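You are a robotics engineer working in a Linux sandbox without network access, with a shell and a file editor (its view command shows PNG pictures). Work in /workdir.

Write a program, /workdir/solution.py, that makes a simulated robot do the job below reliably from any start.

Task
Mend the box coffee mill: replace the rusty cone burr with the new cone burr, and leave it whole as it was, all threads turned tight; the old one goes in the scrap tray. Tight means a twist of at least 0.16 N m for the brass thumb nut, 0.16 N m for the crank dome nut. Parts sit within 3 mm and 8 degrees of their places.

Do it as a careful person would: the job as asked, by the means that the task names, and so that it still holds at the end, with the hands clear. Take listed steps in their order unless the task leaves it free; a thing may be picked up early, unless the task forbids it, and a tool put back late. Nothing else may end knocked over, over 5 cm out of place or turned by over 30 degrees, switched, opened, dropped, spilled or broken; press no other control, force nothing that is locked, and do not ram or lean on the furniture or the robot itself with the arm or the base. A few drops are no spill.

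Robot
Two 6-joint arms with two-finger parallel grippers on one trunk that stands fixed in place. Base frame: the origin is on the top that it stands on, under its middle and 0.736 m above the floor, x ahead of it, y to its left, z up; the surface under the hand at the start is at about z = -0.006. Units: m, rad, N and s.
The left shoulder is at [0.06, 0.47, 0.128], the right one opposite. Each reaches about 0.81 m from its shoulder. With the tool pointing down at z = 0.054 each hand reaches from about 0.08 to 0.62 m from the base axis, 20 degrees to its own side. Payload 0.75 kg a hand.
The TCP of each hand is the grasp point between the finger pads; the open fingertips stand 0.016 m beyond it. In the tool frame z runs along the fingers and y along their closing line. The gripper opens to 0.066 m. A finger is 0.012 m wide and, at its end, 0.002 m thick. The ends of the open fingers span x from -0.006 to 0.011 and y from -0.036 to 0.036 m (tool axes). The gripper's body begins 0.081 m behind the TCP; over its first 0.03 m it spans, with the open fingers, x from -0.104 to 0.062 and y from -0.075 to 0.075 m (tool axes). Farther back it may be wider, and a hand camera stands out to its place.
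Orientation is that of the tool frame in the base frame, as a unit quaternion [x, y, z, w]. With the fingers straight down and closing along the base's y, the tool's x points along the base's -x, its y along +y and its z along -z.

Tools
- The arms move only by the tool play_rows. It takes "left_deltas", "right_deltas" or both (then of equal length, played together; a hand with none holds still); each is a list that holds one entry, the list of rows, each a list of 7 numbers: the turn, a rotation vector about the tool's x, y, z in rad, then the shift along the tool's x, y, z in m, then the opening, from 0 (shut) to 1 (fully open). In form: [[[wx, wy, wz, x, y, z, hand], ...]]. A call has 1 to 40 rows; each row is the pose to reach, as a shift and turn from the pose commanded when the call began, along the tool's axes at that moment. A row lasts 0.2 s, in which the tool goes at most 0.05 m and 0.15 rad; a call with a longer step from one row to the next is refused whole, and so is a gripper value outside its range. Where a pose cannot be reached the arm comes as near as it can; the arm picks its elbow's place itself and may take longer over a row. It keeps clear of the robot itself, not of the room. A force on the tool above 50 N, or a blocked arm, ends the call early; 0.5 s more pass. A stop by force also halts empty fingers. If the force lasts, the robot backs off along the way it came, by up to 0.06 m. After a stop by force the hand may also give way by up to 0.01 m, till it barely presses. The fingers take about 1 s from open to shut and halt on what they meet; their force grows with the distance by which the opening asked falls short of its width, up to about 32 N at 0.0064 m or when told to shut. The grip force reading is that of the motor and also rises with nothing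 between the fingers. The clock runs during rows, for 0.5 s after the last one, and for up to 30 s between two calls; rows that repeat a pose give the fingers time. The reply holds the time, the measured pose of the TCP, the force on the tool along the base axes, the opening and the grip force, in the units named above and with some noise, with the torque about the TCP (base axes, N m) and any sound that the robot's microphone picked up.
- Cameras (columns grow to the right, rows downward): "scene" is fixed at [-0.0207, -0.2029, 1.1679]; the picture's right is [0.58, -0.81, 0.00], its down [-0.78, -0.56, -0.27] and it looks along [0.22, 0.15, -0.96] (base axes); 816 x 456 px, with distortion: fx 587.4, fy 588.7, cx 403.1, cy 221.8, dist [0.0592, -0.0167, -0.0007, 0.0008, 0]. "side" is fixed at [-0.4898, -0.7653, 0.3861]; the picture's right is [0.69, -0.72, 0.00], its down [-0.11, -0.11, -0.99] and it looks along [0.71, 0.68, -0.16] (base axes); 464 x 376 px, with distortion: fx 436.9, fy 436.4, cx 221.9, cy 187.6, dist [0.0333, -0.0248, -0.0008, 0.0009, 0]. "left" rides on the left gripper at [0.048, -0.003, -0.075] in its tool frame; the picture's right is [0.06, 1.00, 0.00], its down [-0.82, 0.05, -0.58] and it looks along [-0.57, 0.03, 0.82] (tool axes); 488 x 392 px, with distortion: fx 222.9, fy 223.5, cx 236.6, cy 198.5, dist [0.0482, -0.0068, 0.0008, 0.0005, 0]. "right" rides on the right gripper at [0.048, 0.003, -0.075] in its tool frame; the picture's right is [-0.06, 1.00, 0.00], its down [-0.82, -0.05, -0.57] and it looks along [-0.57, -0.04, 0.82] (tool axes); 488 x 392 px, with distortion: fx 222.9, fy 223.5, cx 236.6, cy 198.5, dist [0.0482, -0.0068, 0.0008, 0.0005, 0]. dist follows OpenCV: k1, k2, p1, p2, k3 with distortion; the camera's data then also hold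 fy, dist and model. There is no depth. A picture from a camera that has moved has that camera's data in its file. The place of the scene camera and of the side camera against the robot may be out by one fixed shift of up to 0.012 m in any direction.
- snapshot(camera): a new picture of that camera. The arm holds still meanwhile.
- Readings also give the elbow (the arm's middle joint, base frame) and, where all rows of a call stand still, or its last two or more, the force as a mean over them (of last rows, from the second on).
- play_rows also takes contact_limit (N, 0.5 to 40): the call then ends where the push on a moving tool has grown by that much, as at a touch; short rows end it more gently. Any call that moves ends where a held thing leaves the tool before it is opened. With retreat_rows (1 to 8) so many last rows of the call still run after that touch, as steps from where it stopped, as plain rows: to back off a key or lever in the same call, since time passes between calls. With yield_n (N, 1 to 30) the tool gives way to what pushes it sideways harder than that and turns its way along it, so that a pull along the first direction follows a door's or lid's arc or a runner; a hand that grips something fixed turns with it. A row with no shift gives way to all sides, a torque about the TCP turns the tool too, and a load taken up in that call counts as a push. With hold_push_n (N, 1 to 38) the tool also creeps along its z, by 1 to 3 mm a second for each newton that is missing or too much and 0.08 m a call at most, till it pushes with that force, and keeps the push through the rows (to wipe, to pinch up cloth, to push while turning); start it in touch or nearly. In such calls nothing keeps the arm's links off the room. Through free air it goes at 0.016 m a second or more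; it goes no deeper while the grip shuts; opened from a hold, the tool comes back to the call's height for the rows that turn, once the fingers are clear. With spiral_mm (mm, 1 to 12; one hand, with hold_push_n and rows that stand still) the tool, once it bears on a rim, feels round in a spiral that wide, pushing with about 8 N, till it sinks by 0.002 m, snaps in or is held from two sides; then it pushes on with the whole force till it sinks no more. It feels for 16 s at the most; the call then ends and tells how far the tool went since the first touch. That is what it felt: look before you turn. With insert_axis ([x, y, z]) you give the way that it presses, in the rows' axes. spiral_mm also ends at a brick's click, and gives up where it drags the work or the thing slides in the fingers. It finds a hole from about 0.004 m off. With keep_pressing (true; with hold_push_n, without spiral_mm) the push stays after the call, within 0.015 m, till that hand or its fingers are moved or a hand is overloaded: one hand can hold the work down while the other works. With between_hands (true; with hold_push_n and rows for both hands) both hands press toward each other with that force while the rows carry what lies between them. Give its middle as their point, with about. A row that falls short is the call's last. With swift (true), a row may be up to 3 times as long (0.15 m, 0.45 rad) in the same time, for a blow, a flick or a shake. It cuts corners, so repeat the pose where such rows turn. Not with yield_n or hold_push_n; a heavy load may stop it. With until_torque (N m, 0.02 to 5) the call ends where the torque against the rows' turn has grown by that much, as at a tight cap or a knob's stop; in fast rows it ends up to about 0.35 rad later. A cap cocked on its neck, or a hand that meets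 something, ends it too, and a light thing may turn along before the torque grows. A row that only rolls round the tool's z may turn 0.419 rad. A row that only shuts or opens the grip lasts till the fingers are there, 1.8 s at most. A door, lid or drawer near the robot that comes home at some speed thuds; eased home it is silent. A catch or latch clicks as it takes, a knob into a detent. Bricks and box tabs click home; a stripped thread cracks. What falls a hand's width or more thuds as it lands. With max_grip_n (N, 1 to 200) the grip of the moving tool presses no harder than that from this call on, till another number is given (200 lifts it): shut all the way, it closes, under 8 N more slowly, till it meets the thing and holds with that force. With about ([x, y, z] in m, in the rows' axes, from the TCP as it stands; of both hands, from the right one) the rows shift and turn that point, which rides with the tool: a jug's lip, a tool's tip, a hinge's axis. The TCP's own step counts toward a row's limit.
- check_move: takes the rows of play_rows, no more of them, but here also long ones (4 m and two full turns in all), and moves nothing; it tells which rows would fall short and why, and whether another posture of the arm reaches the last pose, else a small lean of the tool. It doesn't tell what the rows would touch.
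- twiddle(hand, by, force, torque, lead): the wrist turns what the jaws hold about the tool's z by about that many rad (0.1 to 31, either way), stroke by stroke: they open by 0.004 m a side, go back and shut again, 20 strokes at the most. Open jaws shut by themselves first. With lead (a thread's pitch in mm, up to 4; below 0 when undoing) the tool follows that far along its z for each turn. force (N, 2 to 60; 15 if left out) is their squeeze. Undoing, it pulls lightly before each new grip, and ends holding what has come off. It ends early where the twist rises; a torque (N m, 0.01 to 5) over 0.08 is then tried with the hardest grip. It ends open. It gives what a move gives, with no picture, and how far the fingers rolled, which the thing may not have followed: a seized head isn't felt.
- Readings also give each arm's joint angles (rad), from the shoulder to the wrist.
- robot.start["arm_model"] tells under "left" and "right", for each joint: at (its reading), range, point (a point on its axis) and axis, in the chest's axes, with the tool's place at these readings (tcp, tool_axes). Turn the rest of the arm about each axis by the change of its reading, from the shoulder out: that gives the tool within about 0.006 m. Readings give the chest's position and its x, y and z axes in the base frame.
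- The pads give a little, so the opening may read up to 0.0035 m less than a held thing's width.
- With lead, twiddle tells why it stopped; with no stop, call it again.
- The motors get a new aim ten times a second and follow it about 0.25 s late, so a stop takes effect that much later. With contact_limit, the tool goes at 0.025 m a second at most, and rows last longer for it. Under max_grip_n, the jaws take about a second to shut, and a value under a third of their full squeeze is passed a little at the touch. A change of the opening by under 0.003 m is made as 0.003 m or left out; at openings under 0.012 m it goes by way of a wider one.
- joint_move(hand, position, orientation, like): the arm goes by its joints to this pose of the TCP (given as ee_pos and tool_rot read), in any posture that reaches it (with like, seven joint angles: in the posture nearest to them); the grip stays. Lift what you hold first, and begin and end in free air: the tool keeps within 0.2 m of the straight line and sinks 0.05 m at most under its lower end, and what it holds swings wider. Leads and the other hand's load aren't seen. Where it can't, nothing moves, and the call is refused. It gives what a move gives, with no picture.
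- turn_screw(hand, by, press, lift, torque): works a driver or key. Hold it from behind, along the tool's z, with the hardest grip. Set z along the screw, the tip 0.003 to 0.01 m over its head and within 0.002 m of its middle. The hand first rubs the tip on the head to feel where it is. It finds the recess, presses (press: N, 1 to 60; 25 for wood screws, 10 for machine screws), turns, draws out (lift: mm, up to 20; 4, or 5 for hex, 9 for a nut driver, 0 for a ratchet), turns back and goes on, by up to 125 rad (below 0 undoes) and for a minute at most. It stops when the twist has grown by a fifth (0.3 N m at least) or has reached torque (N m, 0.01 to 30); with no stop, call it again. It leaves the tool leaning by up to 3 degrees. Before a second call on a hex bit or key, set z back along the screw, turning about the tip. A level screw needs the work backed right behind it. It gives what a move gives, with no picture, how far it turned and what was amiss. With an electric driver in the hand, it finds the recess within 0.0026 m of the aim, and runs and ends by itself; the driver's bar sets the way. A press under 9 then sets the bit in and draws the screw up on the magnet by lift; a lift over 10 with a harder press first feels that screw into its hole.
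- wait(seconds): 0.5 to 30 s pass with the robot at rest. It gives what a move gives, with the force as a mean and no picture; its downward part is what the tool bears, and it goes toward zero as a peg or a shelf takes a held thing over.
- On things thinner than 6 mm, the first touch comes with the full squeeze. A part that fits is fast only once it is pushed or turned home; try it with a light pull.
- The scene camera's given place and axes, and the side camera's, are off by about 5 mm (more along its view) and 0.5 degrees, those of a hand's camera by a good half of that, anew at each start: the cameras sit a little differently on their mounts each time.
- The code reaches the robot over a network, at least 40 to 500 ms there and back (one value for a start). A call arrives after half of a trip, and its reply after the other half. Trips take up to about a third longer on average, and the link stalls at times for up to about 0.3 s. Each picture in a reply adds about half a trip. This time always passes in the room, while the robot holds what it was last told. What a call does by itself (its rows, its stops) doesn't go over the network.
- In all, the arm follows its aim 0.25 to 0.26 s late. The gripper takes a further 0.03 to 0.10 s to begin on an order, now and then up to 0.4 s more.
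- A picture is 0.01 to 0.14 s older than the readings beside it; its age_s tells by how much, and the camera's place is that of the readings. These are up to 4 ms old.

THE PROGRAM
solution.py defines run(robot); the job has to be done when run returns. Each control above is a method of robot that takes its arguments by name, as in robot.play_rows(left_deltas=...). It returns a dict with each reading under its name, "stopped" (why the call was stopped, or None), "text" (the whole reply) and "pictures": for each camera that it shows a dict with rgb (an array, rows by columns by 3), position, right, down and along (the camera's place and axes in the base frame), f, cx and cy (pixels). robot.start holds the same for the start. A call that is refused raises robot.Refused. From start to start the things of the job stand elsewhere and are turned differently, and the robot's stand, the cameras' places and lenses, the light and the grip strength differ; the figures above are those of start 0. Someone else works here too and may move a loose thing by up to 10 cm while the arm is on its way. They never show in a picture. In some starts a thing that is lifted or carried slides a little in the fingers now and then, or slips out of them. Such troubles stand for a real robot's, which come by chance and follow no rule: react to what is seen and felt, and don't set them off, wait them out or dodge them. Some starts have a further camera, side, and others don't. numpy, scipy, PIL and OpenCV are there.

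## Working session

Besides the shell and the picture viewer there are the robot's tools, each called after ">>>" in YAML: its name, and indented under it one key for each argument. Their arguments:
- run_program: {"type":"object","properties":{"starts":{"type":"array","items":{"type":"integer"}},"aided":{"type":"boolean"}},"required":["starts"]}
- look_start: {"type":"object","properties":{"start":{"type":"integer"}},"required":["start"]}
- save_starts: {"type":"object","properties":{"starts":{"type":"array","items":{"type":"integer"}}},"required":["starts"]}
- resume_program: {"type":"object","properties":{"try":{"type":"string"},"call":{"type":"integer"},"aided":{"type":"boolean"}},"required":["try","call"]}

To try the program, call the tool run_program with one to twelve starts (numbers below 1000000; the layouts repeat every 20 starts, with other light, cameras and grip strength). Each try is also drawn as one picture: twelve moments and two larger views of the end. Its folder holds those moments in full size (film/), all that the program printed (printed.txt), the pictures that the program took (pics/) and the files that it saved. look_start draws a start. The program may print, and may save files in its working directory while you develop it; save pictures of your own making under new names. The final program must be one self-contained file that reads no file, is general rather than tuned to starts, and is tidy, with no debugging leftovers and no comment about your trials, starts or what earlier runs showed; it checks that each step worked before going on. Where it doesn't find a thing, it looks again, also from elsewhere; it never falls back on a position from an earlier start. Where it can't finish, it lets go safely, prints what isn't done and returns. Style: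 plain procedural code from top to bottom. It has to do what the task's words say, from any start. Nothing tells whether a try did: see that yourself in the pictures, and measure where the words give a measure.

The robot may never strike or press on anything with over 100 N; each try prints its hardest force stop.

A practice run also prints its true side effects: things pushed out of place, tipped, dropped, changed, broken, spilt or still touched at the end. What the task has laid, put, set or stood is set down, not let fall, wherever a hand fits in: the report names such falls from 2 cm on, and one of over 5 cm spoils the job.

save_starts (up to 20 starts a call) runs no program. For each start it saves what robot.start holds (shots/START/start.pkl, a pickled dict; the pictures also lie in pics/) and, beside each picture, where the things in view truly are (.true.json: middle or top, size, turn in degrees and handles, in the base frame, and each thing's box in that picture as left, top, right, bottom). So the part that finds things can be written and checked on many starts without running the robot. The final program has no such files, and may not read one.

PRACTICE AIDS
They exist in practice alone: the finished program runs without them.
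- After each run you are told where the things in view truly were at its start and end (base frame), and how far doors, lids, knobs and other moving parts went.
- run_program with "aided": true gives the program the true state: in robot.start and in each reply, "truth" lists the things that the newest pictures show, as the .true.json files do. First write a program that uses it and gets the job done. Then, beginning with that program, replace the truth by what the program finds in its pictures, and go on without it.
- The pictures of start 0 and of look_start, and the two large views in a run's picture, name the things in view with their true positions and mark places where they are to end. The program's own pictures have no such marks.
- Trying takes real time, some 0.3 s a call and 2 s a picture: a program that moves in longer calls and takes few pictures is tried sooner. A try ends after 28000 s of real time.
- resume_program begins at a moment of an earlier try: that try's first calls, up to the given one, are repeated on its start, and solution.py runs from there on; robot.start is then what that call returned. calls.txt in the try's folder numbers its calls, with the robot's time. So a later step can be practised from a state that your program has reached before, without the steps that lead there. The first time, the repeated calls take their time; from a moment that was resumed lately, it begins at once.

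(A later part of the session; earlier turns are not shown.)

View /workdir/tmp/m.jpg

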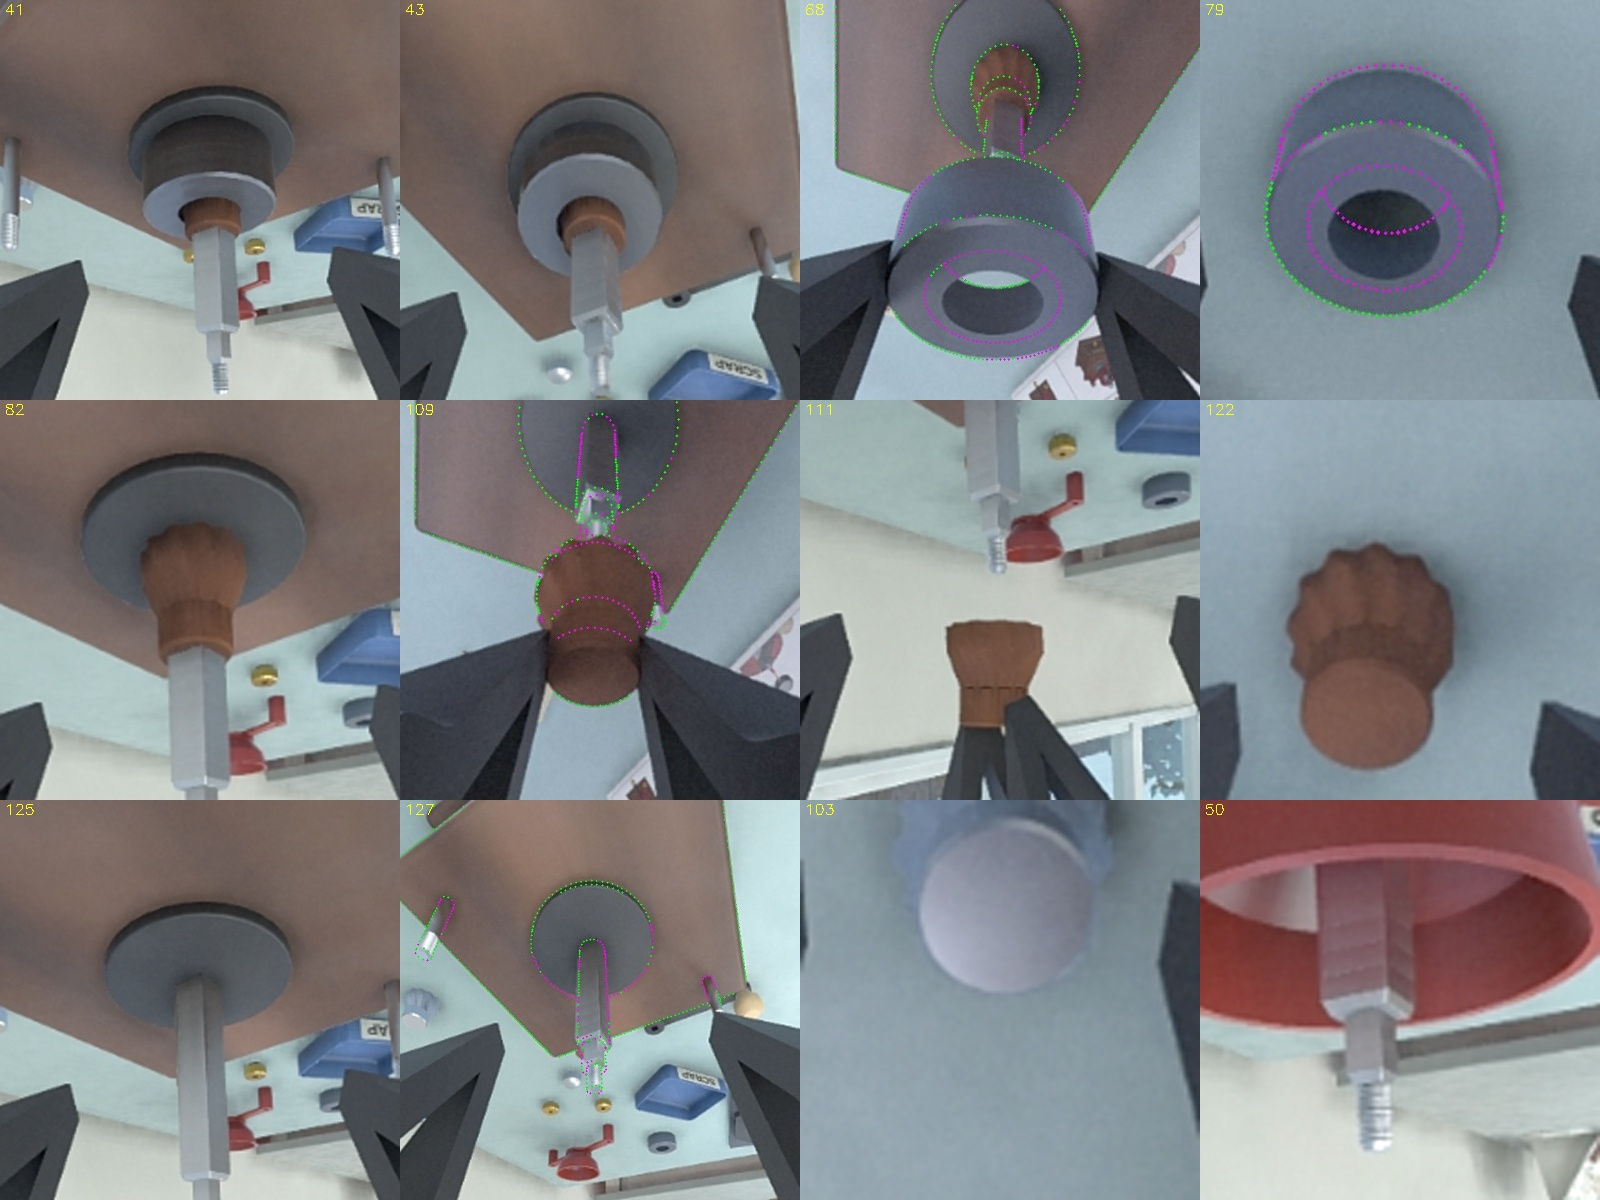

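```bash
cd /workdir; ls; wc -l src/*.py dev/*.py; cat build.sh; cat src/00_head.py src/10_pose.py src/20_model.py
```

```text
__pycache__
build.sh
dev
pics
runs
shots
solution.py
src
start0
tmp
   23 src/00_head.py
   69 src/10_pose.py
   79 src/20_model.py
  232 src/30_fit.py
  221 src/40_state.py
   97 src/50_move.py
   36 dev/ba.py
   34 dev/common.py
   31 dev/e1.py
   10 dev/e2.py
   12 dev/e3.py
   39 dev/e4.py
   46 dev/e5.py
   58 dev/e6.py
   78 dev/hooks.py
   19 dev/kin.py
   22 dev/model.py
   22 dev/t1.py
   11 dev/t2.py
   12 dev/t3.py
   13 dev/t4.py
   35 dev/t5.py
   51 dev/t6.py
   17 dev/t7.py
  196 dev/vis.py
 1463 total
#!/bin/bash
# build.sh final | dev [experiment file]
cd /workdir
if [ "$1" = final ]; then cat src/*.py | grep -v '#DEV' > solution.py
else cat src/*.py $2 dev/hooks.py > solution.py; fi
python3 -m py_compile solution.py && wc -l solution.py
"""Replace the rusty cone burr of a box coffee mill.

The mill is taken apart from the top down, its parts are stood on free spots of
the table, the burrs are swapped, and the mill is built up again.

The arms' readings are a few millimetres and degrees out, so all aiming is done
by sight: the outlines of simple solid models are fitted to the pictures, and
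one Kalman filter keeps the poses of the parts, the size of the mill and the
errors of the arms and cameras.
"""
from types import SimpleNamespace

import cv2
import numpy as np
from scipy.spatial.transform import Rotation

MM = 0.001
DEG = np.pi / 180
HANDS = ("left", "right")
FULL_OPENING = 0.066
TIP = 0.016  # the fingertips stand this far beyond the TCP


# ---------------------------------------------------------------- poses

def pose(place=(0, 0, 0), turn=(0, 0, 0)):
    T = np.eye(4)
    T[:3, :3] = cv2.Rodrigues(np.array(turn, float))[0]
    T[:3, 3] = place
    return T


def upright(place, yaw=0.0):
    return pose(place, (0, 0, yaw))


def raised(T, height):
    return pose((0, 0, height)) @ T


def inv(T):
    out = np.eye(4)
    out[:3, :3] = T[:3, :3].T
    out[:3, 3] = -T[:3, :3].T @ T[:3, 3]
    return out


def twist(T):
    """A pose as six numbers: rotation vector, then shift."""
    return np.r_[Rotation.from_matrix(T[:3, :3]).as_rotvec(), T[:3, 3]]


def untwist(six):
    return pose(six[3:], six[:3])


def apply(T, points):
    return np.asarray(points) @ T[:3, :3].T + T[:3, 3]


def adjoint(T):
    """Carries a small twist from the frame T into the frame that T is given in."""
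    R = T[:3, :3]
    return np.block([[R, np.zeros((3, 3))], [np.cross(T[:3, 3], R.T).T, R]])


def from_axes(axes, place):
    return pose(place, Rotation.from_matrix(np.array(axes).T).as_rotvec())


def wrap(angle):
    return (angle + np.pi) % (2 * np.pi) - np.pi


def yaw_of(T):
    return np.arctan2(T[1, 0], T[0, 0])


def tilt_of(T):
    return np.arccos(np.clip(T[2, 2], -1, 1))


def pointing_down(place, heading, ahead=0.0, aside=0.0):
    """A tool pose whose camera faces the heading; the fingers lean ahead and to the left."""
    lean = pose(turn=(0, -ahead, 0)) @ pose(turn=(aside, 0, 0))
    return upright(place, heading) @ lean @ np.diag([-1.0, 1, -1, 1])


def heading_of(tool):
    return np.arctan2(-tool[0, 1], tool[1, 1])


# ---------------------------------------------------------------- shapes
# In millimetres, for a mill 150 mm wide; the true size is measured. A part's
# frame lies on its bore at its lowest point.

ROOM, WOOD, RED, BRASS, IRON, STEEL, BEECH, RUST, BLUE = range(9)

# Mean and spread of (red - green, green - blue, log brightness) for each stuff.
TONES = np.array([
    [[-.03, -.03, 5.9], [.06, .06, .6]],
    [[.10, .02, 5.2], [.06, .05, .6]],
    [[.36, -.01, 5.1], [.14, .05, .6]],
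    [[.09, .25, 5.7], [.07, .10, .6]],
    [[.00, -.02, 4.9], [.04, .04, .6]],
    [[-.01, -.03, 5.7], [.06, .06, .7]],
    [[.09, .08, 6.0], [.05, .05, .5]],
    [[.17, .06, 5.1], [.08, .06, .6]],
    [[-.12, -.16, 5.3], [.06, .07, .6]]])


def lathe(stuff, profile, at=(0, 0)):
    """An upright solid of revolution from (radius, height) pairs."""
    profile = np.array(profile, float)
    radius, heights = profile[:, 0].max(), profile[:, 1]
    return dict(stuff=stuff, profile=profile, frame=pose((*at, 0)),
                low=np.array([-radius, -radius, heights.min() - 0.01]),
                high=np.array([radius, radius, heights.max() + 0.01]))


def block(stuff, low, high, rounding=0.0):
    return dict(stuff=stuff, frame=np.eye(4), rounding=rounding,
                low=np.array(low, float), high=np.array(high, float))


STUD = 75 / 2 ** 0.5
CONE = [(0, 0), (15.3, 0), (15.3, 4), (11, 20), (11, 31), (0, 31)]
THUMB_NUT = [lathe(BRASS, [(0, 0), (6.5, 0), (6.5, 4), (12.2, 4), (12.2, 14), (3.5, 14), (3.5, 0)])]
SHAPES = {
    "mill": [block(WOOD, (-75, -75, 78), (75, 75, 92), 5),
             block(WOOD, (-75, -75, 0), (75, 75, 14), 5),
             block(WOOD, (-62, -62, 10), (62, 62, 82), 1),
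             lathe(IRON, [(33.4, 92), (33.4, 96), (0, 96)]),
             lathe(STEEL, [(7, 96), (7, 166), (5, 166), (5, 178), (3, 178), (3, 188.4), (0, 188.4)]),
             lathe(STEEL, [(3, 92), (3, 134), (0, 134)], (STUD, -STUD)),
             lathe(STEEL, [(3, 92), (3, 134), (0, 134)], (-STUD, STUD))],
    "rusty burr": [lathe(RUST, CONE)],
    "new burr": [lathe(STEEL, CONE)],
    "ring burr": [lathe(IRON, [(17, 0), (26, 0), (26, 22), (17, 22), (17, 0.1)])],
    "hopper": [lathe(RED, [(16, 26), (24.2, 26), (24.2, 31.7), (20.8, 31.7), (33.8, 47.5), (39, 65.7),
                           (35.8, 65.7), (31, 47.5), (16.4, 31)]),
               block(RED, (22, -8, 26), (75, 8, 29.5)),
               block(RED, (-75, -8, 26), (-22, 8, 29.5)),
               lathe(RED, [(0, 0.4), (9.4, 0.4), (9.4, 30), (0, 30)], (75, 0)),
               lathe(RED, [(0, 0.4), (9.4, 0.4), (9.4, 30), (0, 30)], (-75, 0))],
    "near thumb nut": THUMB_NUT,
    "far thumb nut": THUMB_NUT,
    "crank": [lathe(IRON, [(0, 0), (11, 0), (11, 12), (0, 12)]),
              block(IRON, (8, -6, 0), (97, 6, 7.5)),
              lathe(BEECH, [(5.5, 7.5), (12.4, 27.7), (10, 35), (5, 39), (0, 39)], (90, 0))],
    "dome nut": [lathe(STEEL, [(0, 0), (8.3, 0), (8.3, 4), (12.4, 4), (12.4, 13), (0, 18.5)])],
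}

# Where each part belongs, in the mill's frame (the drawer faces its -x).
SEATS = {
    "rusty burr": upright((0, 0, 0.096)),
    "new burr": upright((0, 0, 0.096)),
    "ring burr": upright((0, 0, 0.096)),
    "hopper": upright((0, 0, 0.092), -45 * DEG),
    "near thumb nut": upright((-STUD * MM, STUD * MM, 0.122)),
    "far thumb nut": upright((STUD * MM, -STUD * MM, 0.122)),
    "crank": upright((0, 0, 0.166), np.pi),
    "dome nut": upright((0, 0, 0.178)),
}

# A finger's outline as its camera sees it (tool axes; y from the pad), from
# the outer knuckle over the tip to the root of the pad.
FINGER = np.array([(24, 70, -42), (23, 27, -40), (19, 25, -37), (8.42, 1.38, 16), (8.2, 0.1, 16),
                   (-1.3, -0.1, 16), (-21.63, 5.59, -40), (-32.5, 8.6, -70)]) * MM
```

```bash
cd /workdir; cat src/30_fit.py src/40_state.py
```

```text
# ---------------------------------------------------------------- fitting outlines to a picture

def to_pixels(pic, xy):
    k1, k2, p1, p2, k3 = pic.get("dist", np.zeros(5))
    x, y = xy[..., 0], xy[..., 1]
    r2 = np.minimum(x * x + y * y, 3.0)
    gain = 1 + r2 * (k1 + r2 * (k2 + r2 * k3))
    u = x * gain + 2 * p1 * x * y + p2 * (r2 + 2 * x * x)
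    v = y * gain + 2 * p2 * x * y + p1 * (r2 + 2 * y * y)
    return np.stack([pic["f"] * u + pic["cx"], pic.get("fy", pic["f"]) * v + pic["cy"]], -1)


def project(pic, points):
    """Pixels of points given in the camera's frame."""
    return to_pixels(pic, points[..., :2] / np.maximum(points[..., 2:], 1e-3))


def placed(shape, T, scale):
    """Each solid of a shape with its maps to and from the frame that T is given in."""
    maps = [T @ np.diag([scale * MM] * 3 + [1]) @ solid["frame"] for solid in shape]
    return [(solid, out, np.linalg.inv(out)) for solid, out in zip(shape, maps)]


def hit_lathe(profile, eye, rays):
    (r0, z0), (r1, z1) = profile[:-1].T, profile[1:].T
    flat = z1 == z0
    flare = np.where(flat, 0, (r1 - r0) / (z1 - z0))
    r_eye, dz = r0 + flare * (eye[2] - z0), rays[:, 2:]
    a = (rays[:, :2] ** 2).sum(1)[:, None] - (flare * dz) ** 2
    b = (rays[:, :2] @ eye[:2])[:, None] - r_eye * flare * dz
    root = np.sqrt(b * b - a * (eye[:2] @ eye[:2] - r_eye ** 2))
    t = (z0 - eye[2]) / dz
    r = np.hypot(eye[0] + t * rays[:, :1], eye[1] + t * rays[:, 1:2])
    depth = np.where(flat & ((r - r0) * (r - r1) <= 0) & (t > 0), t, np.inf)
    for t in ((-b - root) / a, (-b + root) / a):
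        z = eye[2] + t * dz
        depth = np.minimum(depth, np.where(~flat & ((z - z0) * (z - z1) <= 0) & (t > 0), t, np.inf))
    return depth.min(1)


def hit_block(solid, eye, rays, depth):
    rounding = solid["rounding"]
    if not rounding:
        return depth
    for _ in range(12):
        at = eye + depth[:, None] * rays
        core = np.clip(at, solid["low"] + rounding, solid["high"] - rounding)
        gap = np.linalg.norm(at - core, axis=1) - rounding
        depth = depth + gap / np.linalg.norm(rays, axis=1)
    return np.where(gap < 0.1, depth, np.inf)


def cast(solids, xy):
    """Depth and stuff of what each of the camera's rays meets first."""
    view = np.c_[xy, np.ones(len(xy))]
    depth, stuff = np.full(len(xy), 9.0), np.full(len(xy), ROOM)
    with np.errstate(all="ignore"):
        for solid, _, back in solids:
            eye, rays = back[:3, 3], view @ back[:3, :3].T
            a, b = (solid["low"] - eye) / rays, (solid["high"] - eye) / rays
            enter, leave = np.minimum(a, b).max(1), np.maximum(a, b).min(1)
            some = np.flatnonzero((enter < leave) & (leave > 0) & (enter < depth))
            if not len(some):
                continue
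            if "profile" in solid:
                t = hit_lathe(solid["profile"], eye, rays[some])
            else:
                t = hit_block(solid, eye, rays[some], enter[some])
            nearer = t < depth[some]
            depth[some[nearer]], stuff[some[nearer]] = t[nearer], solid["stuff"]
    return depth, stuff


def along_line(a, b, step):
    """Rows of (point, tangent) along a straight edge."""
    length = np.linalg.norm(b - a)
    count = int(length / step + 0.5)
    share = (np.arange(count) + 0.5) / max(count, 1)
    return np.c_[a + np.outer(share, b - a), np.tile((b - a) / length, (count, 1))]


def lathe_outline(profile, eye, step):
    rows = []
    for r, z in profile[profile[:, 0] > 0]:
        angle = np.linspace(0, 2 * np.pi, int(2 * np.pi * r / step) + 3, endpoint=False)
        c, s = np.cos(angle), np.sin(angle)
        rows.append(np.c_[r * c, r * s, z + 0 * c, -s, c, 0 * c])
    for (r0, z0), (r1, z1) in zip(profile[:-1], profile[1:]):
        if z1 > z0:
            graze = (r0 + (r1 - r0) / (z1 - z0) * (eye[2] - z0)) / max(np.hypot(*eye[:2]), 1e-6)
            for side in (1, -1) if abs(graze) < 1 else ():
                angle = np.arctan2(eye[1], eye[0]) + side * np.arccos(graze)
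                c, s = np.cos(angle), np.sin(angle)
                rows.append(along_line(np.array([r0 * c, r0 * s, z0]), np.array([r1 * c, r1 * s, z1]), step))
    return np.vstack(rows)


def block_outline(solid, eye, step):
    rows, rounding = [np.zeros((0, 6))], solid["rounding"]
    ends = np.array([solid["low"] + rounding, solid["high"] - rounding])
    for i, j, k in ((0, 1, 2), (1, 2, 0), (2, 0, 1)):
        for side_j, side_k in ((0, 0), (0, 1), (1, 0), (1, 1)):
            edge = ends.copy()
            edge[:, j], edge[:, k] = ends[side_j, j], ends[side_k, k]
            if rounding:
                sight = eye - edge[0]
                normal = np.array([-sight[k], sight[j]]) / np.hypot(sight[j], sight[k])
                normal *= np.sign(normal[0] * (side_j - 0.5))
                if normal[1] * (side_k - 0.5) <= 0:
                    continue
                edge[:, [j, k]] += rounding * normal
            rows.append(along_line(edge[0], edge[1], step))
    return np.vstack(rows)


def visible_edges(pic, solids, others):
    """Points on the edges that should show, their normals in the picture and the stuff on either side."""
    points, tangents = [], []
    for solid, out, back in solids:
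        eye = back[:3, 3]
        step = pic["spacing"] * np.linalg.norm(eye - (solid["low"] + solid["high"]) / 2) / pic["f"]
        rows = lathe_outline(solid["profile"], eye, step) if "profile" in solid else block_outline(solid, eye, step)
        points.append(apply(out, rows[:, :3]))
        tangents.append(rows[:, 3:] @ out[:3, :3].T)
    points, tangents = np.vstack(points), np.vstack(tangents)
    uv = np.round(project(pic, points)).astype(int)
    shown = (points[:, 2] > 0.02) & (uv > 2).all(1) & (uv < np.array(pic["hidden"].shape[::-1]) - 3).all(1)
    shown[shown] = pic["hidden"][uv[shown, 1], uv[shown, 0]] == 0
    points, normals = points[shown], normals_in_picture(points[shown], tangents[shown])
    beside = points[:, :2] / points[:, 2:] + np.array([-2.2, -0.4, 0.4, 2.2])[:, None, None] * normals / pic["f"]
    depth, stuff = (x.reshape(4, -1) for x in cast(solids + others, beside.reshape(-1, 2)))
    behind = depth[1:3] / points[:, 2] - 1
    shown = (behind.max(0) > -0.008) & (np.abs(behind).min(0) < 0.048)
    shown &= (stuff[0] == stuff[1]) & (stuff[2] == stuff[3])
    weight = np.where(stuff[1] != stuff[2], 1.0, np.where(np.abs(behind[0] - behind[1]) > 0.03, 0.5, 0.35))
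    return dict(points=points[shown], normals=normals[shown], sides=stuff[1:3, shown], weight=weight[shown])


def normals_in_picture(points, tangents):
    run = tangents[:, :2] - points[:, :2] / points[:, 2:] * tangents[:, 2:]
    return np.c_[run[:, 1], -run[:, 0]] / (np.linalg.norm(run, axis=1)[:, None] + 1e-12)


def tones(rgb):
    total = np.maximum(rgb.sum(-1), 0) + 24
    return np.stack([(rgb[..., 0] - rgb[..., 1]) / total, (rgb[..., 1] - rgb[..., 2]) / total, np.log(total)], -1)


def likeness(tone, stuff):
    """How well tones (0 to 1) suit a stuff."""
    misfit = (((tone - TONES[stuff, 0]) / TONES[stuff, 1]) ** 2).sum(-1)
    return np.exp(-0.5 * np.maximum(misfit - 3, 0))


def probe(pic, edges, reach):
    """Offsets (pixels) and strengths of the steps in colour across each edge, in half-pixel columns."""
    points, normals, (minus, plus) = edges["points"], edges["normals"], edges["sides"][:, :, None]
    offsets = np.arange(-2 * reach - 4, 2 * reach + 5) * 0.5
    colour = 0
    for aside in (-1.2, 1.2, 0):
        shift = offsets[None, :, None] * normals[:, None] + aside * (normals[:, ::-1] * (-1, 1))[:, None]
        uv = to_pixels(pic, (points[:, :2] / points[:, 2:])[:, None] + shift / pic["f"]).astype(np.float32)
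        colour = colour + cv2.remap(pic["soft"], uv, None, cv2.INTER_CUBIC, borderMode=cv2.BORDER_REPLICATE) / 3
    free = cv2.remap(pic["hidden"], uv, None, cv2.INTER_NEAREST, borderValue=1)[:, 4:-4] == 0
    tone = tones(colour)
    suits = free * likeness(tone[:, :-8], minus) * likeness(tone[:, 8:], plus)
    change = TONES[plus, 0] - TONES[minus, 0]
    way = change / (TONES[plus, 1] ** 2 + TONES[minus, 1] ** 2)
    due, got = (way * change).sum(2), (way * (tone[:, 8:] - tone[:, :-8])).sum(2)
    suits *= np.where(due > 1, np.clip(got / (0.4 * due + 1e-9), 0, 1), 1)
    steepness = np.linalg.norm(colour[:, 5:-3] - colour[:, 3:-5], axis=2)
    a, b, c = steepness[:, :-2], steepness[:, 1:-1], steepness[:, 2:]
    peak = (b > a) & (b >= c)
    above_grain = np.maximum(b - 1.5, 0)
    return (offsets[5:-5] + peak * 0.25 * (a - c) / np.minimum(a - 2 * b + c, -1e-6),
            peak * suits[:, 1:-1] * above_grain / (above_grain + 4))


def search(strength, weight, slopes, spread, prior, so_far, blur):
    """A coarse random search for the small twist that puts most edges on steps in colour."""
    rng = np.random.default_rng(0)
    some = rng.permutation(len(slopes))[:350]
    strength, weight, slopes = strength[some].astype(np.float32), weight[some], slopes[some]
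    best = np.zeros((1, 6))
    while True:
        table = cv2.GaussianBlur(strength, (int(blur * 6) * 2 + 1, 1), 2 * blur) * 5 * blur
        table = np.minimum(table, 0.8) * weight[:, None] / weight.sum()
        table[:, [0, -1]] = 0
        tries = np.repeat(best, 1500 // len(best), 0)
        tries = np.vstack([best, tries + rng.multivariate_normal(np.zeros(6), spread, len(tries))])
        columns = np.clip(np.round(2 * tries @ slopes.T).astype(int) + table.shape[1] // 2, 0, table.shape[1] - 1)
        merit = table[np.arange(len(table)), columns].sum(1)
        merit -= 0.003 * ((tries + so_far) @ prior * (tries + so_far)).sum(1)
        best = tries[np.argsort(-merit)[:30]]
        if blur <= 1.2:
            return best[0]
        spread, blur = 0.5 * np.cov(best.T) + 0.03 * spread, max(0.6 * blur, 1.2)


def fit(pic, edges_at, guess, spread):
    """Fits a body's pose in the camera's frame. Gives the twist from the guess, its
    information matrix and the share of the outline that was found."""
    prior, T, reach = np.linalg.inv(spread), guess, None
    for turn in range(4):
        edges = edges_at(T)
        points, normals, weight = edges["points"], edges["normals"], edges["weight"]
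        if weight.sum() < 8:
            return np.zeros(6), np.zeros((6, 6)), 0.0
        pull = np.c_[normals, -(normals * points[:, :2]).sum(1) / points[:, 2]] * pic["f"] / points[:, 2:] @ T[:3, :3]
        slopes = np.c_[np.cross(apply(inv(T), points), pull), pull]
        last = reach == 4
        if reach is None:
            reach = int(np.clip(3 * np.percentile(np.sqrt((slopes @ spread * slopes).sum(1)), 90), 4, 60))
        else:
            reach = max(4, reach // 4)
        offsets, strength = probe(pic, edges, reach)
        so_far, step = twist(inv(guess) @ T), np.zeros(6)
        if reach > 4:
            step = search(strength, weight, slopes, spread * 0.06 ** turn, prior, so_far, reach / 5)
        for slack in (2, 1.5, 1, 0.8, 0.7, 0.7):
            misses = offsets - (slopes @ step)[:, None]
            chosen = np.arange(len(points)), (strength * np.exp(-0.5 * (misses / (1.5 * slack)) ** 2)).argmax(1)
            found = weight * strength[chosen] * np.exp(-0.5 * (misses[chosen] / slack) ** 2)
            info = slopes.T @ (slopes * found[:, None])
            step = step + np.linalg.solve(info + prior, slopes.T @ (found * misses[chosen]) - prior @ (so_far + step))
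        T = T @ untwist(step)
        if last:
            break
    pic.setdefault("marks", []).append((apply(T @ inv(T @ inv(untwist(step))), points), found / weight))  #DEV
    return twist(inv(guess) @ T), info, found.sum() / weight.sum()


# ---------------------------------------------------------------- the arms' geometry

def make_arm(start, hand):
    model, chest = start["arm_model"][hand], np.round(start["chest position"], 3)
    used = [i for i, axis in enumerate(model["axis"]) if np.linalg.norm(axis) > 0.5]
    arm = SimpleNamespace(used=used, opening=1.0, strain=np.zeros(6), holds=None)
    arm.zero, arm.range = np.array(model["at"])[used], np.array(model["range"])[used]
    arm.points, arm.axes = np.array(model["point"])[used] + chest, np.array(model["axis"])[used]
    arm.axes /= np.linalg.norm(arm.axes, axis=1)[:, None]
    arm.home = from_axes(model["tool_axes"], model["tcp"] + chest)
    arm.q, arm.width = arm.zero.copy(), start[hand + "_gripper_width"]
    return arm


def forward(arm, q):
    """The tool's pose, its Jacobian (tool axes) and the joints' places."""
    T, axes, points = np.eye(4), [], []
    for axis, point, angle in zip(arm.axes, arm.points, q - arm.zero):
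        axes.append(T[:3, :3] @ axis)
        points.append(apply(T, point))
        joint = pose(turn=axis * angle)
        joint[:3, 3] = point - joint[:3, :3] @ point
        T = T @ joint
    T, axes, points = T @ arm.home, np.array(axes), np.array(points)
    return T, np.c_[axes @ T[:3, :3], np.cross(axes, T[:3, 3] - points) @ T[:3, :3]].T, points


def inverse(arm, T, q):
    """Joint angles near q for a tool pose, and whether the arm can take them."""
    for _ in range(20):
        now, slopes, _ = forward(arm, q)
        miss = twist(inv(now) @ T)
        if np.abs(miss).max() < 1e-5:
            break
        step = np.linalg.solve(slopes.T @ slopes + 1e-6 * np.eye(6), slopes.T @ miss)
        q = q + step * min(1, 0.5 / np.abs(step).max())
    inside = (q > arm.range[:, 0] + (0.1, 0.05, 0.25, 0.1, 0.05, 0.1)) & (q < arm.range[:, 1] - (0.1, 0.05, 0.1, 0.1, 0.02, 0.1))
    return q, np.abs(miss).max() < 1e-4 and inside.all()


def camera_pose(pic):
    return from_axes([pic["right"], pic["down"], pic["along"]], pic["position"])


# ---------------------------------------------------------------- what is known, and how well

def make_world(robot):
    """Every frame has a parent, a pose in that parent and six rows of the covariance."""
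    w = SimpleNamespace(robot=robot, parent={}, local={}, seated=set(SEATS) - {"new burr"}, scale=1.0)
    w.arms = {hand: make_arm(robot.start, hand) for hand in HANDS}
    w.errors = {hand + kind: np.zeros(6) for hand in HANDS for kind in (" joints", " slack")}
    names = ["scale", "table", "scene camera", "left camera", "right camera", *SHAPES, *w.errors]
    w.rows = {name: slice(6 * i, 6 * i + 6) for i, name in enumerate(names)}
    w.cov = np.zeros((6 * len(names),) * 2)
    loosen(w, "scale", [0.04, 0, 0, 0, 0, 0])
    attach(w, "table", None, pose((0, 0, -0.004)), doubt(0, 0, 0, 5))
    attach(w, "scene camera", None, camera_pose(robot.start["pictures"]["scene"]), doubt(0.5, 0.5, 7, 10))
    for hand, arm in w.arms.items():
        loosen(w, hand + " joints", np.array([1.5, 0.7, 0.7, 3, 2, 3]) * DEG)
        seen_from = camera_pose(robot.start["pictures"][hand])
        arm.mount = inv(arm.home) @ seen_from
        attach(w, hand + " camera", hand, seen_from, doubt(0.3, 0.3, 3, 3))
    return w


def doubt(tilt, yaw, across, height):
    """Standard deviations of a pose, from degrees and millimetres."""
    return np.array([tilt * DEG, tilt * DEG, yaw * DEG, across * MM, across * MM, height * MM])


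def loosen(w, name, sigmas):
    w.cov[w.rows[name], w.rows[name]] += np.diag(np.square(sigmas))


def forget(w, name):
    w.cov[w.rows[name], :] = w.cov[:, w.rows[name]] = 0


def attach(w, name, parent, T, sigmas):
    """From now on the frame rides with the parent; T is its pose in the base frame."""
    local = inv(where(w, parent)) @ T
    if parent == "mill":
        local[:3, 3] /= w.scale
    w.parent[name], w.local[name] = parent, local
    w.seated.discard(name)
    forget(w, name)
    loosen(w, name, sigmas)


def true_joints(w, hand):
    return w.arms[hand].q + w.errors[hand + " joints"] + w.errors[hand + " slack"]


def sized(w, T):
    return pose(T[:3, 3] * (w.scale - 1)) @ T


def where(w, name):
    """The best guess of a frame's true pose in the base frame."""
    if name is None:
        return np.eye(4)
    if name in HANDS:
        return forward(w.arms[name], true_joints(w, name))[0]
    parent = w.parent[name]
    return where(w, parent) @ (sized(w, w.local[name]) if parent == "mill" else w.local[name])


def seat_of(w, part):
    return where(w, "mill") @ sized(w, SEATS[part])


def mark_seated(w, part):
    attach(w, part, "mill", seat_of(w, part), np.zeros(6))
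    w.seated.add(part)


def sensitivity(w, name, camera):
    """How the pose of a frame, seen from a camera, changes with each row of the state."""
    slopes, back = np.zeros((6, len(w.cov))), inv(where(w, name))
    for frame, sign in ((name, 1), (camera, -1)):
        while frame is not None:
            carry = sign * adjoint(back @ where(w, frame))
            if frame in HANDS:
                carry = carry @ forward(w.arms[frame], true_joints(w, frame))[1]
                slopes[:, w.rows[frame + " joints"]] += carry
                slopes[:, w.rows[frame + " slack"]] += carry
                break
            slopes[:, w.rows[frame]] += carry
            frame = w.parent[frame]
    if name not in HANDS:
        origin = where(w, "mill" if w.parent[name] == "mill" else name)[:3, 3]
        slopes[3:, w.rows["scale"].start] = back[:3, :3] @ (where(w, camera)[:3, 3] - origin)
    return slopes


def learn(w, slopes, spread, step, info):
    """The Kalman update for one fitted pose."""
    gain = w.cov @ slopes.T
    change = gain @ np.linalg.solve(spread, step)
    w.cov -= gain @ info @ np.linalg.inv(np.eye(6) + spread @ info) @ gain.T
    w.cov = (w.cov + w.cov.T) / 2
    w.scale *= 1 + change[w.rows["scale"].start]
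    for name in w.local:
        w.local[name] = w.local[name] @ untwist(change[w.rows[name]])
    for name in w.errors:
        w.errors[name] += change[w.rows[name]]


# ---------------------------------------------------------------- looking

def finger_outlines(w, hand):
    return [(FINGER + (0, w.arms[hand].width / 2, 0)) * (1, side, 1) for side in (-1, 1)]


def prepare(w, camera, pic):
    pic = dict(pic, camera=camera + " camera", hidden=np.zeros(pic["rgb"].shape[:2], np.uint8))
    pic["soft"] = cv2.GaussianBlur(pic["rgb"].astype(np.float32), (0, 0), 0.7)
    pic["spacing"] = 3.0 if camera in HANDS else 1.5
    if camera in HANDS:
        arm = w.arms[camera]
        arm.q = inverse(arm, camera_pose(pic) @ inv(arm.mount), arm.q)[0]
        for outline in finger_outlines(w, camera):
            uv = project(pic, apply(inv(w.local[pic["camera"]]), outline))
            uv = np.vstack([uv, (uv[-1, 0], 2000), (uv[0, 0], 2000)])
            cv2.fillPoly(pic["hidden"], [np.round(uv).astype(np.int32)], 1)
        pic["hidden"] = cv2.dilate(pic["hidden"], np.ones((7, 7), np.uint8))
    return pic


def snapshot(w, camera):
    return prepare(w, camera, w.robot.snapshot(camera=camera)["pictures"][camera])


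def match(w, pic, name):
    """Fits one body (the mill with all that is seated on it) without believing it yet."""
    to_camera = inv(where(w, pic["camera"]))
    group = [name] + (sorted(w.seated) if name == "mill" else [])
    members = [(SHAPES[part], inv(where(w, name)) @ where(w, part)) for part in group]
    others = [solid for part in SHAPES if part in w.parent and part not in group
              for solid in placed(SHAPES[part], to_camera @ where(w, part), w.scale)]

    def edges_at(T):
        return visible_edges(pic, [s for shape, at in members for s in placed(shape, T @ at, w.scale)], others)

    slopes = sensitivity(w, name, pic["camera"])
    spread = slopes @ w.cov @ slopes.T + np.diag(doubt(0.15, 0.1, 0.15, 0.25) ** 2)
    step, info, share = fit(pic, edges_at, to_camera @ where(w, name), spread)
    return SimpleNamespace(update=(slopes, spread, step, info), share=share, pose=where(w, name) @ untwist(step))


def measure(w, pic, name, least=0.25):
    """Fits one body and takes the result in if enough of its outline shows."""
    found = match(w, pic, name)
    if found.share >= least:
        learn(w, *found.update)
    return found.share >= least


def calibrate_camera(w, hand):
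    """Finds how the hand's camera sits from the outlines of its fingers."""
    pic = snapshot(w, hand)
    pic["hidden"][:] = 0
    rows = []
    for side, outline in zip((1, -1), finger_outlines(w, hand)):
        for i in (2, 4, 5):
            rows.append(along_line(outline[i], outline[i + 1], 1.2 * MM)[1:-1] * (1, 1, 1, side, side, side))
    rows = np.vstack(rows)

    def edges_at(T):
        points = apply(T, rows[:, :3])
        return dict(points=points, normals=normals_in_picture(points, rows[:, 3:] @ T[:3, :3].T),
                    sides=np.repeat([[IRON], [ROOM]], len(rows), 1), weight=np.ones(len(rows)))

    slopes = sensitivity(w, hand, pic["camera"])
    spread = slopes @ w.cov @ slopes.T + np.diag(doubt(0.1, 0.1, 0.15, 0.15) ** 2)
    step, info, share = fit(pic, edges_at, inv(w.local[pic["camera"]]), spread)
    if share > 0.4:
        learn(w, slopes, spread, step, info)
    return share > 0.4
```

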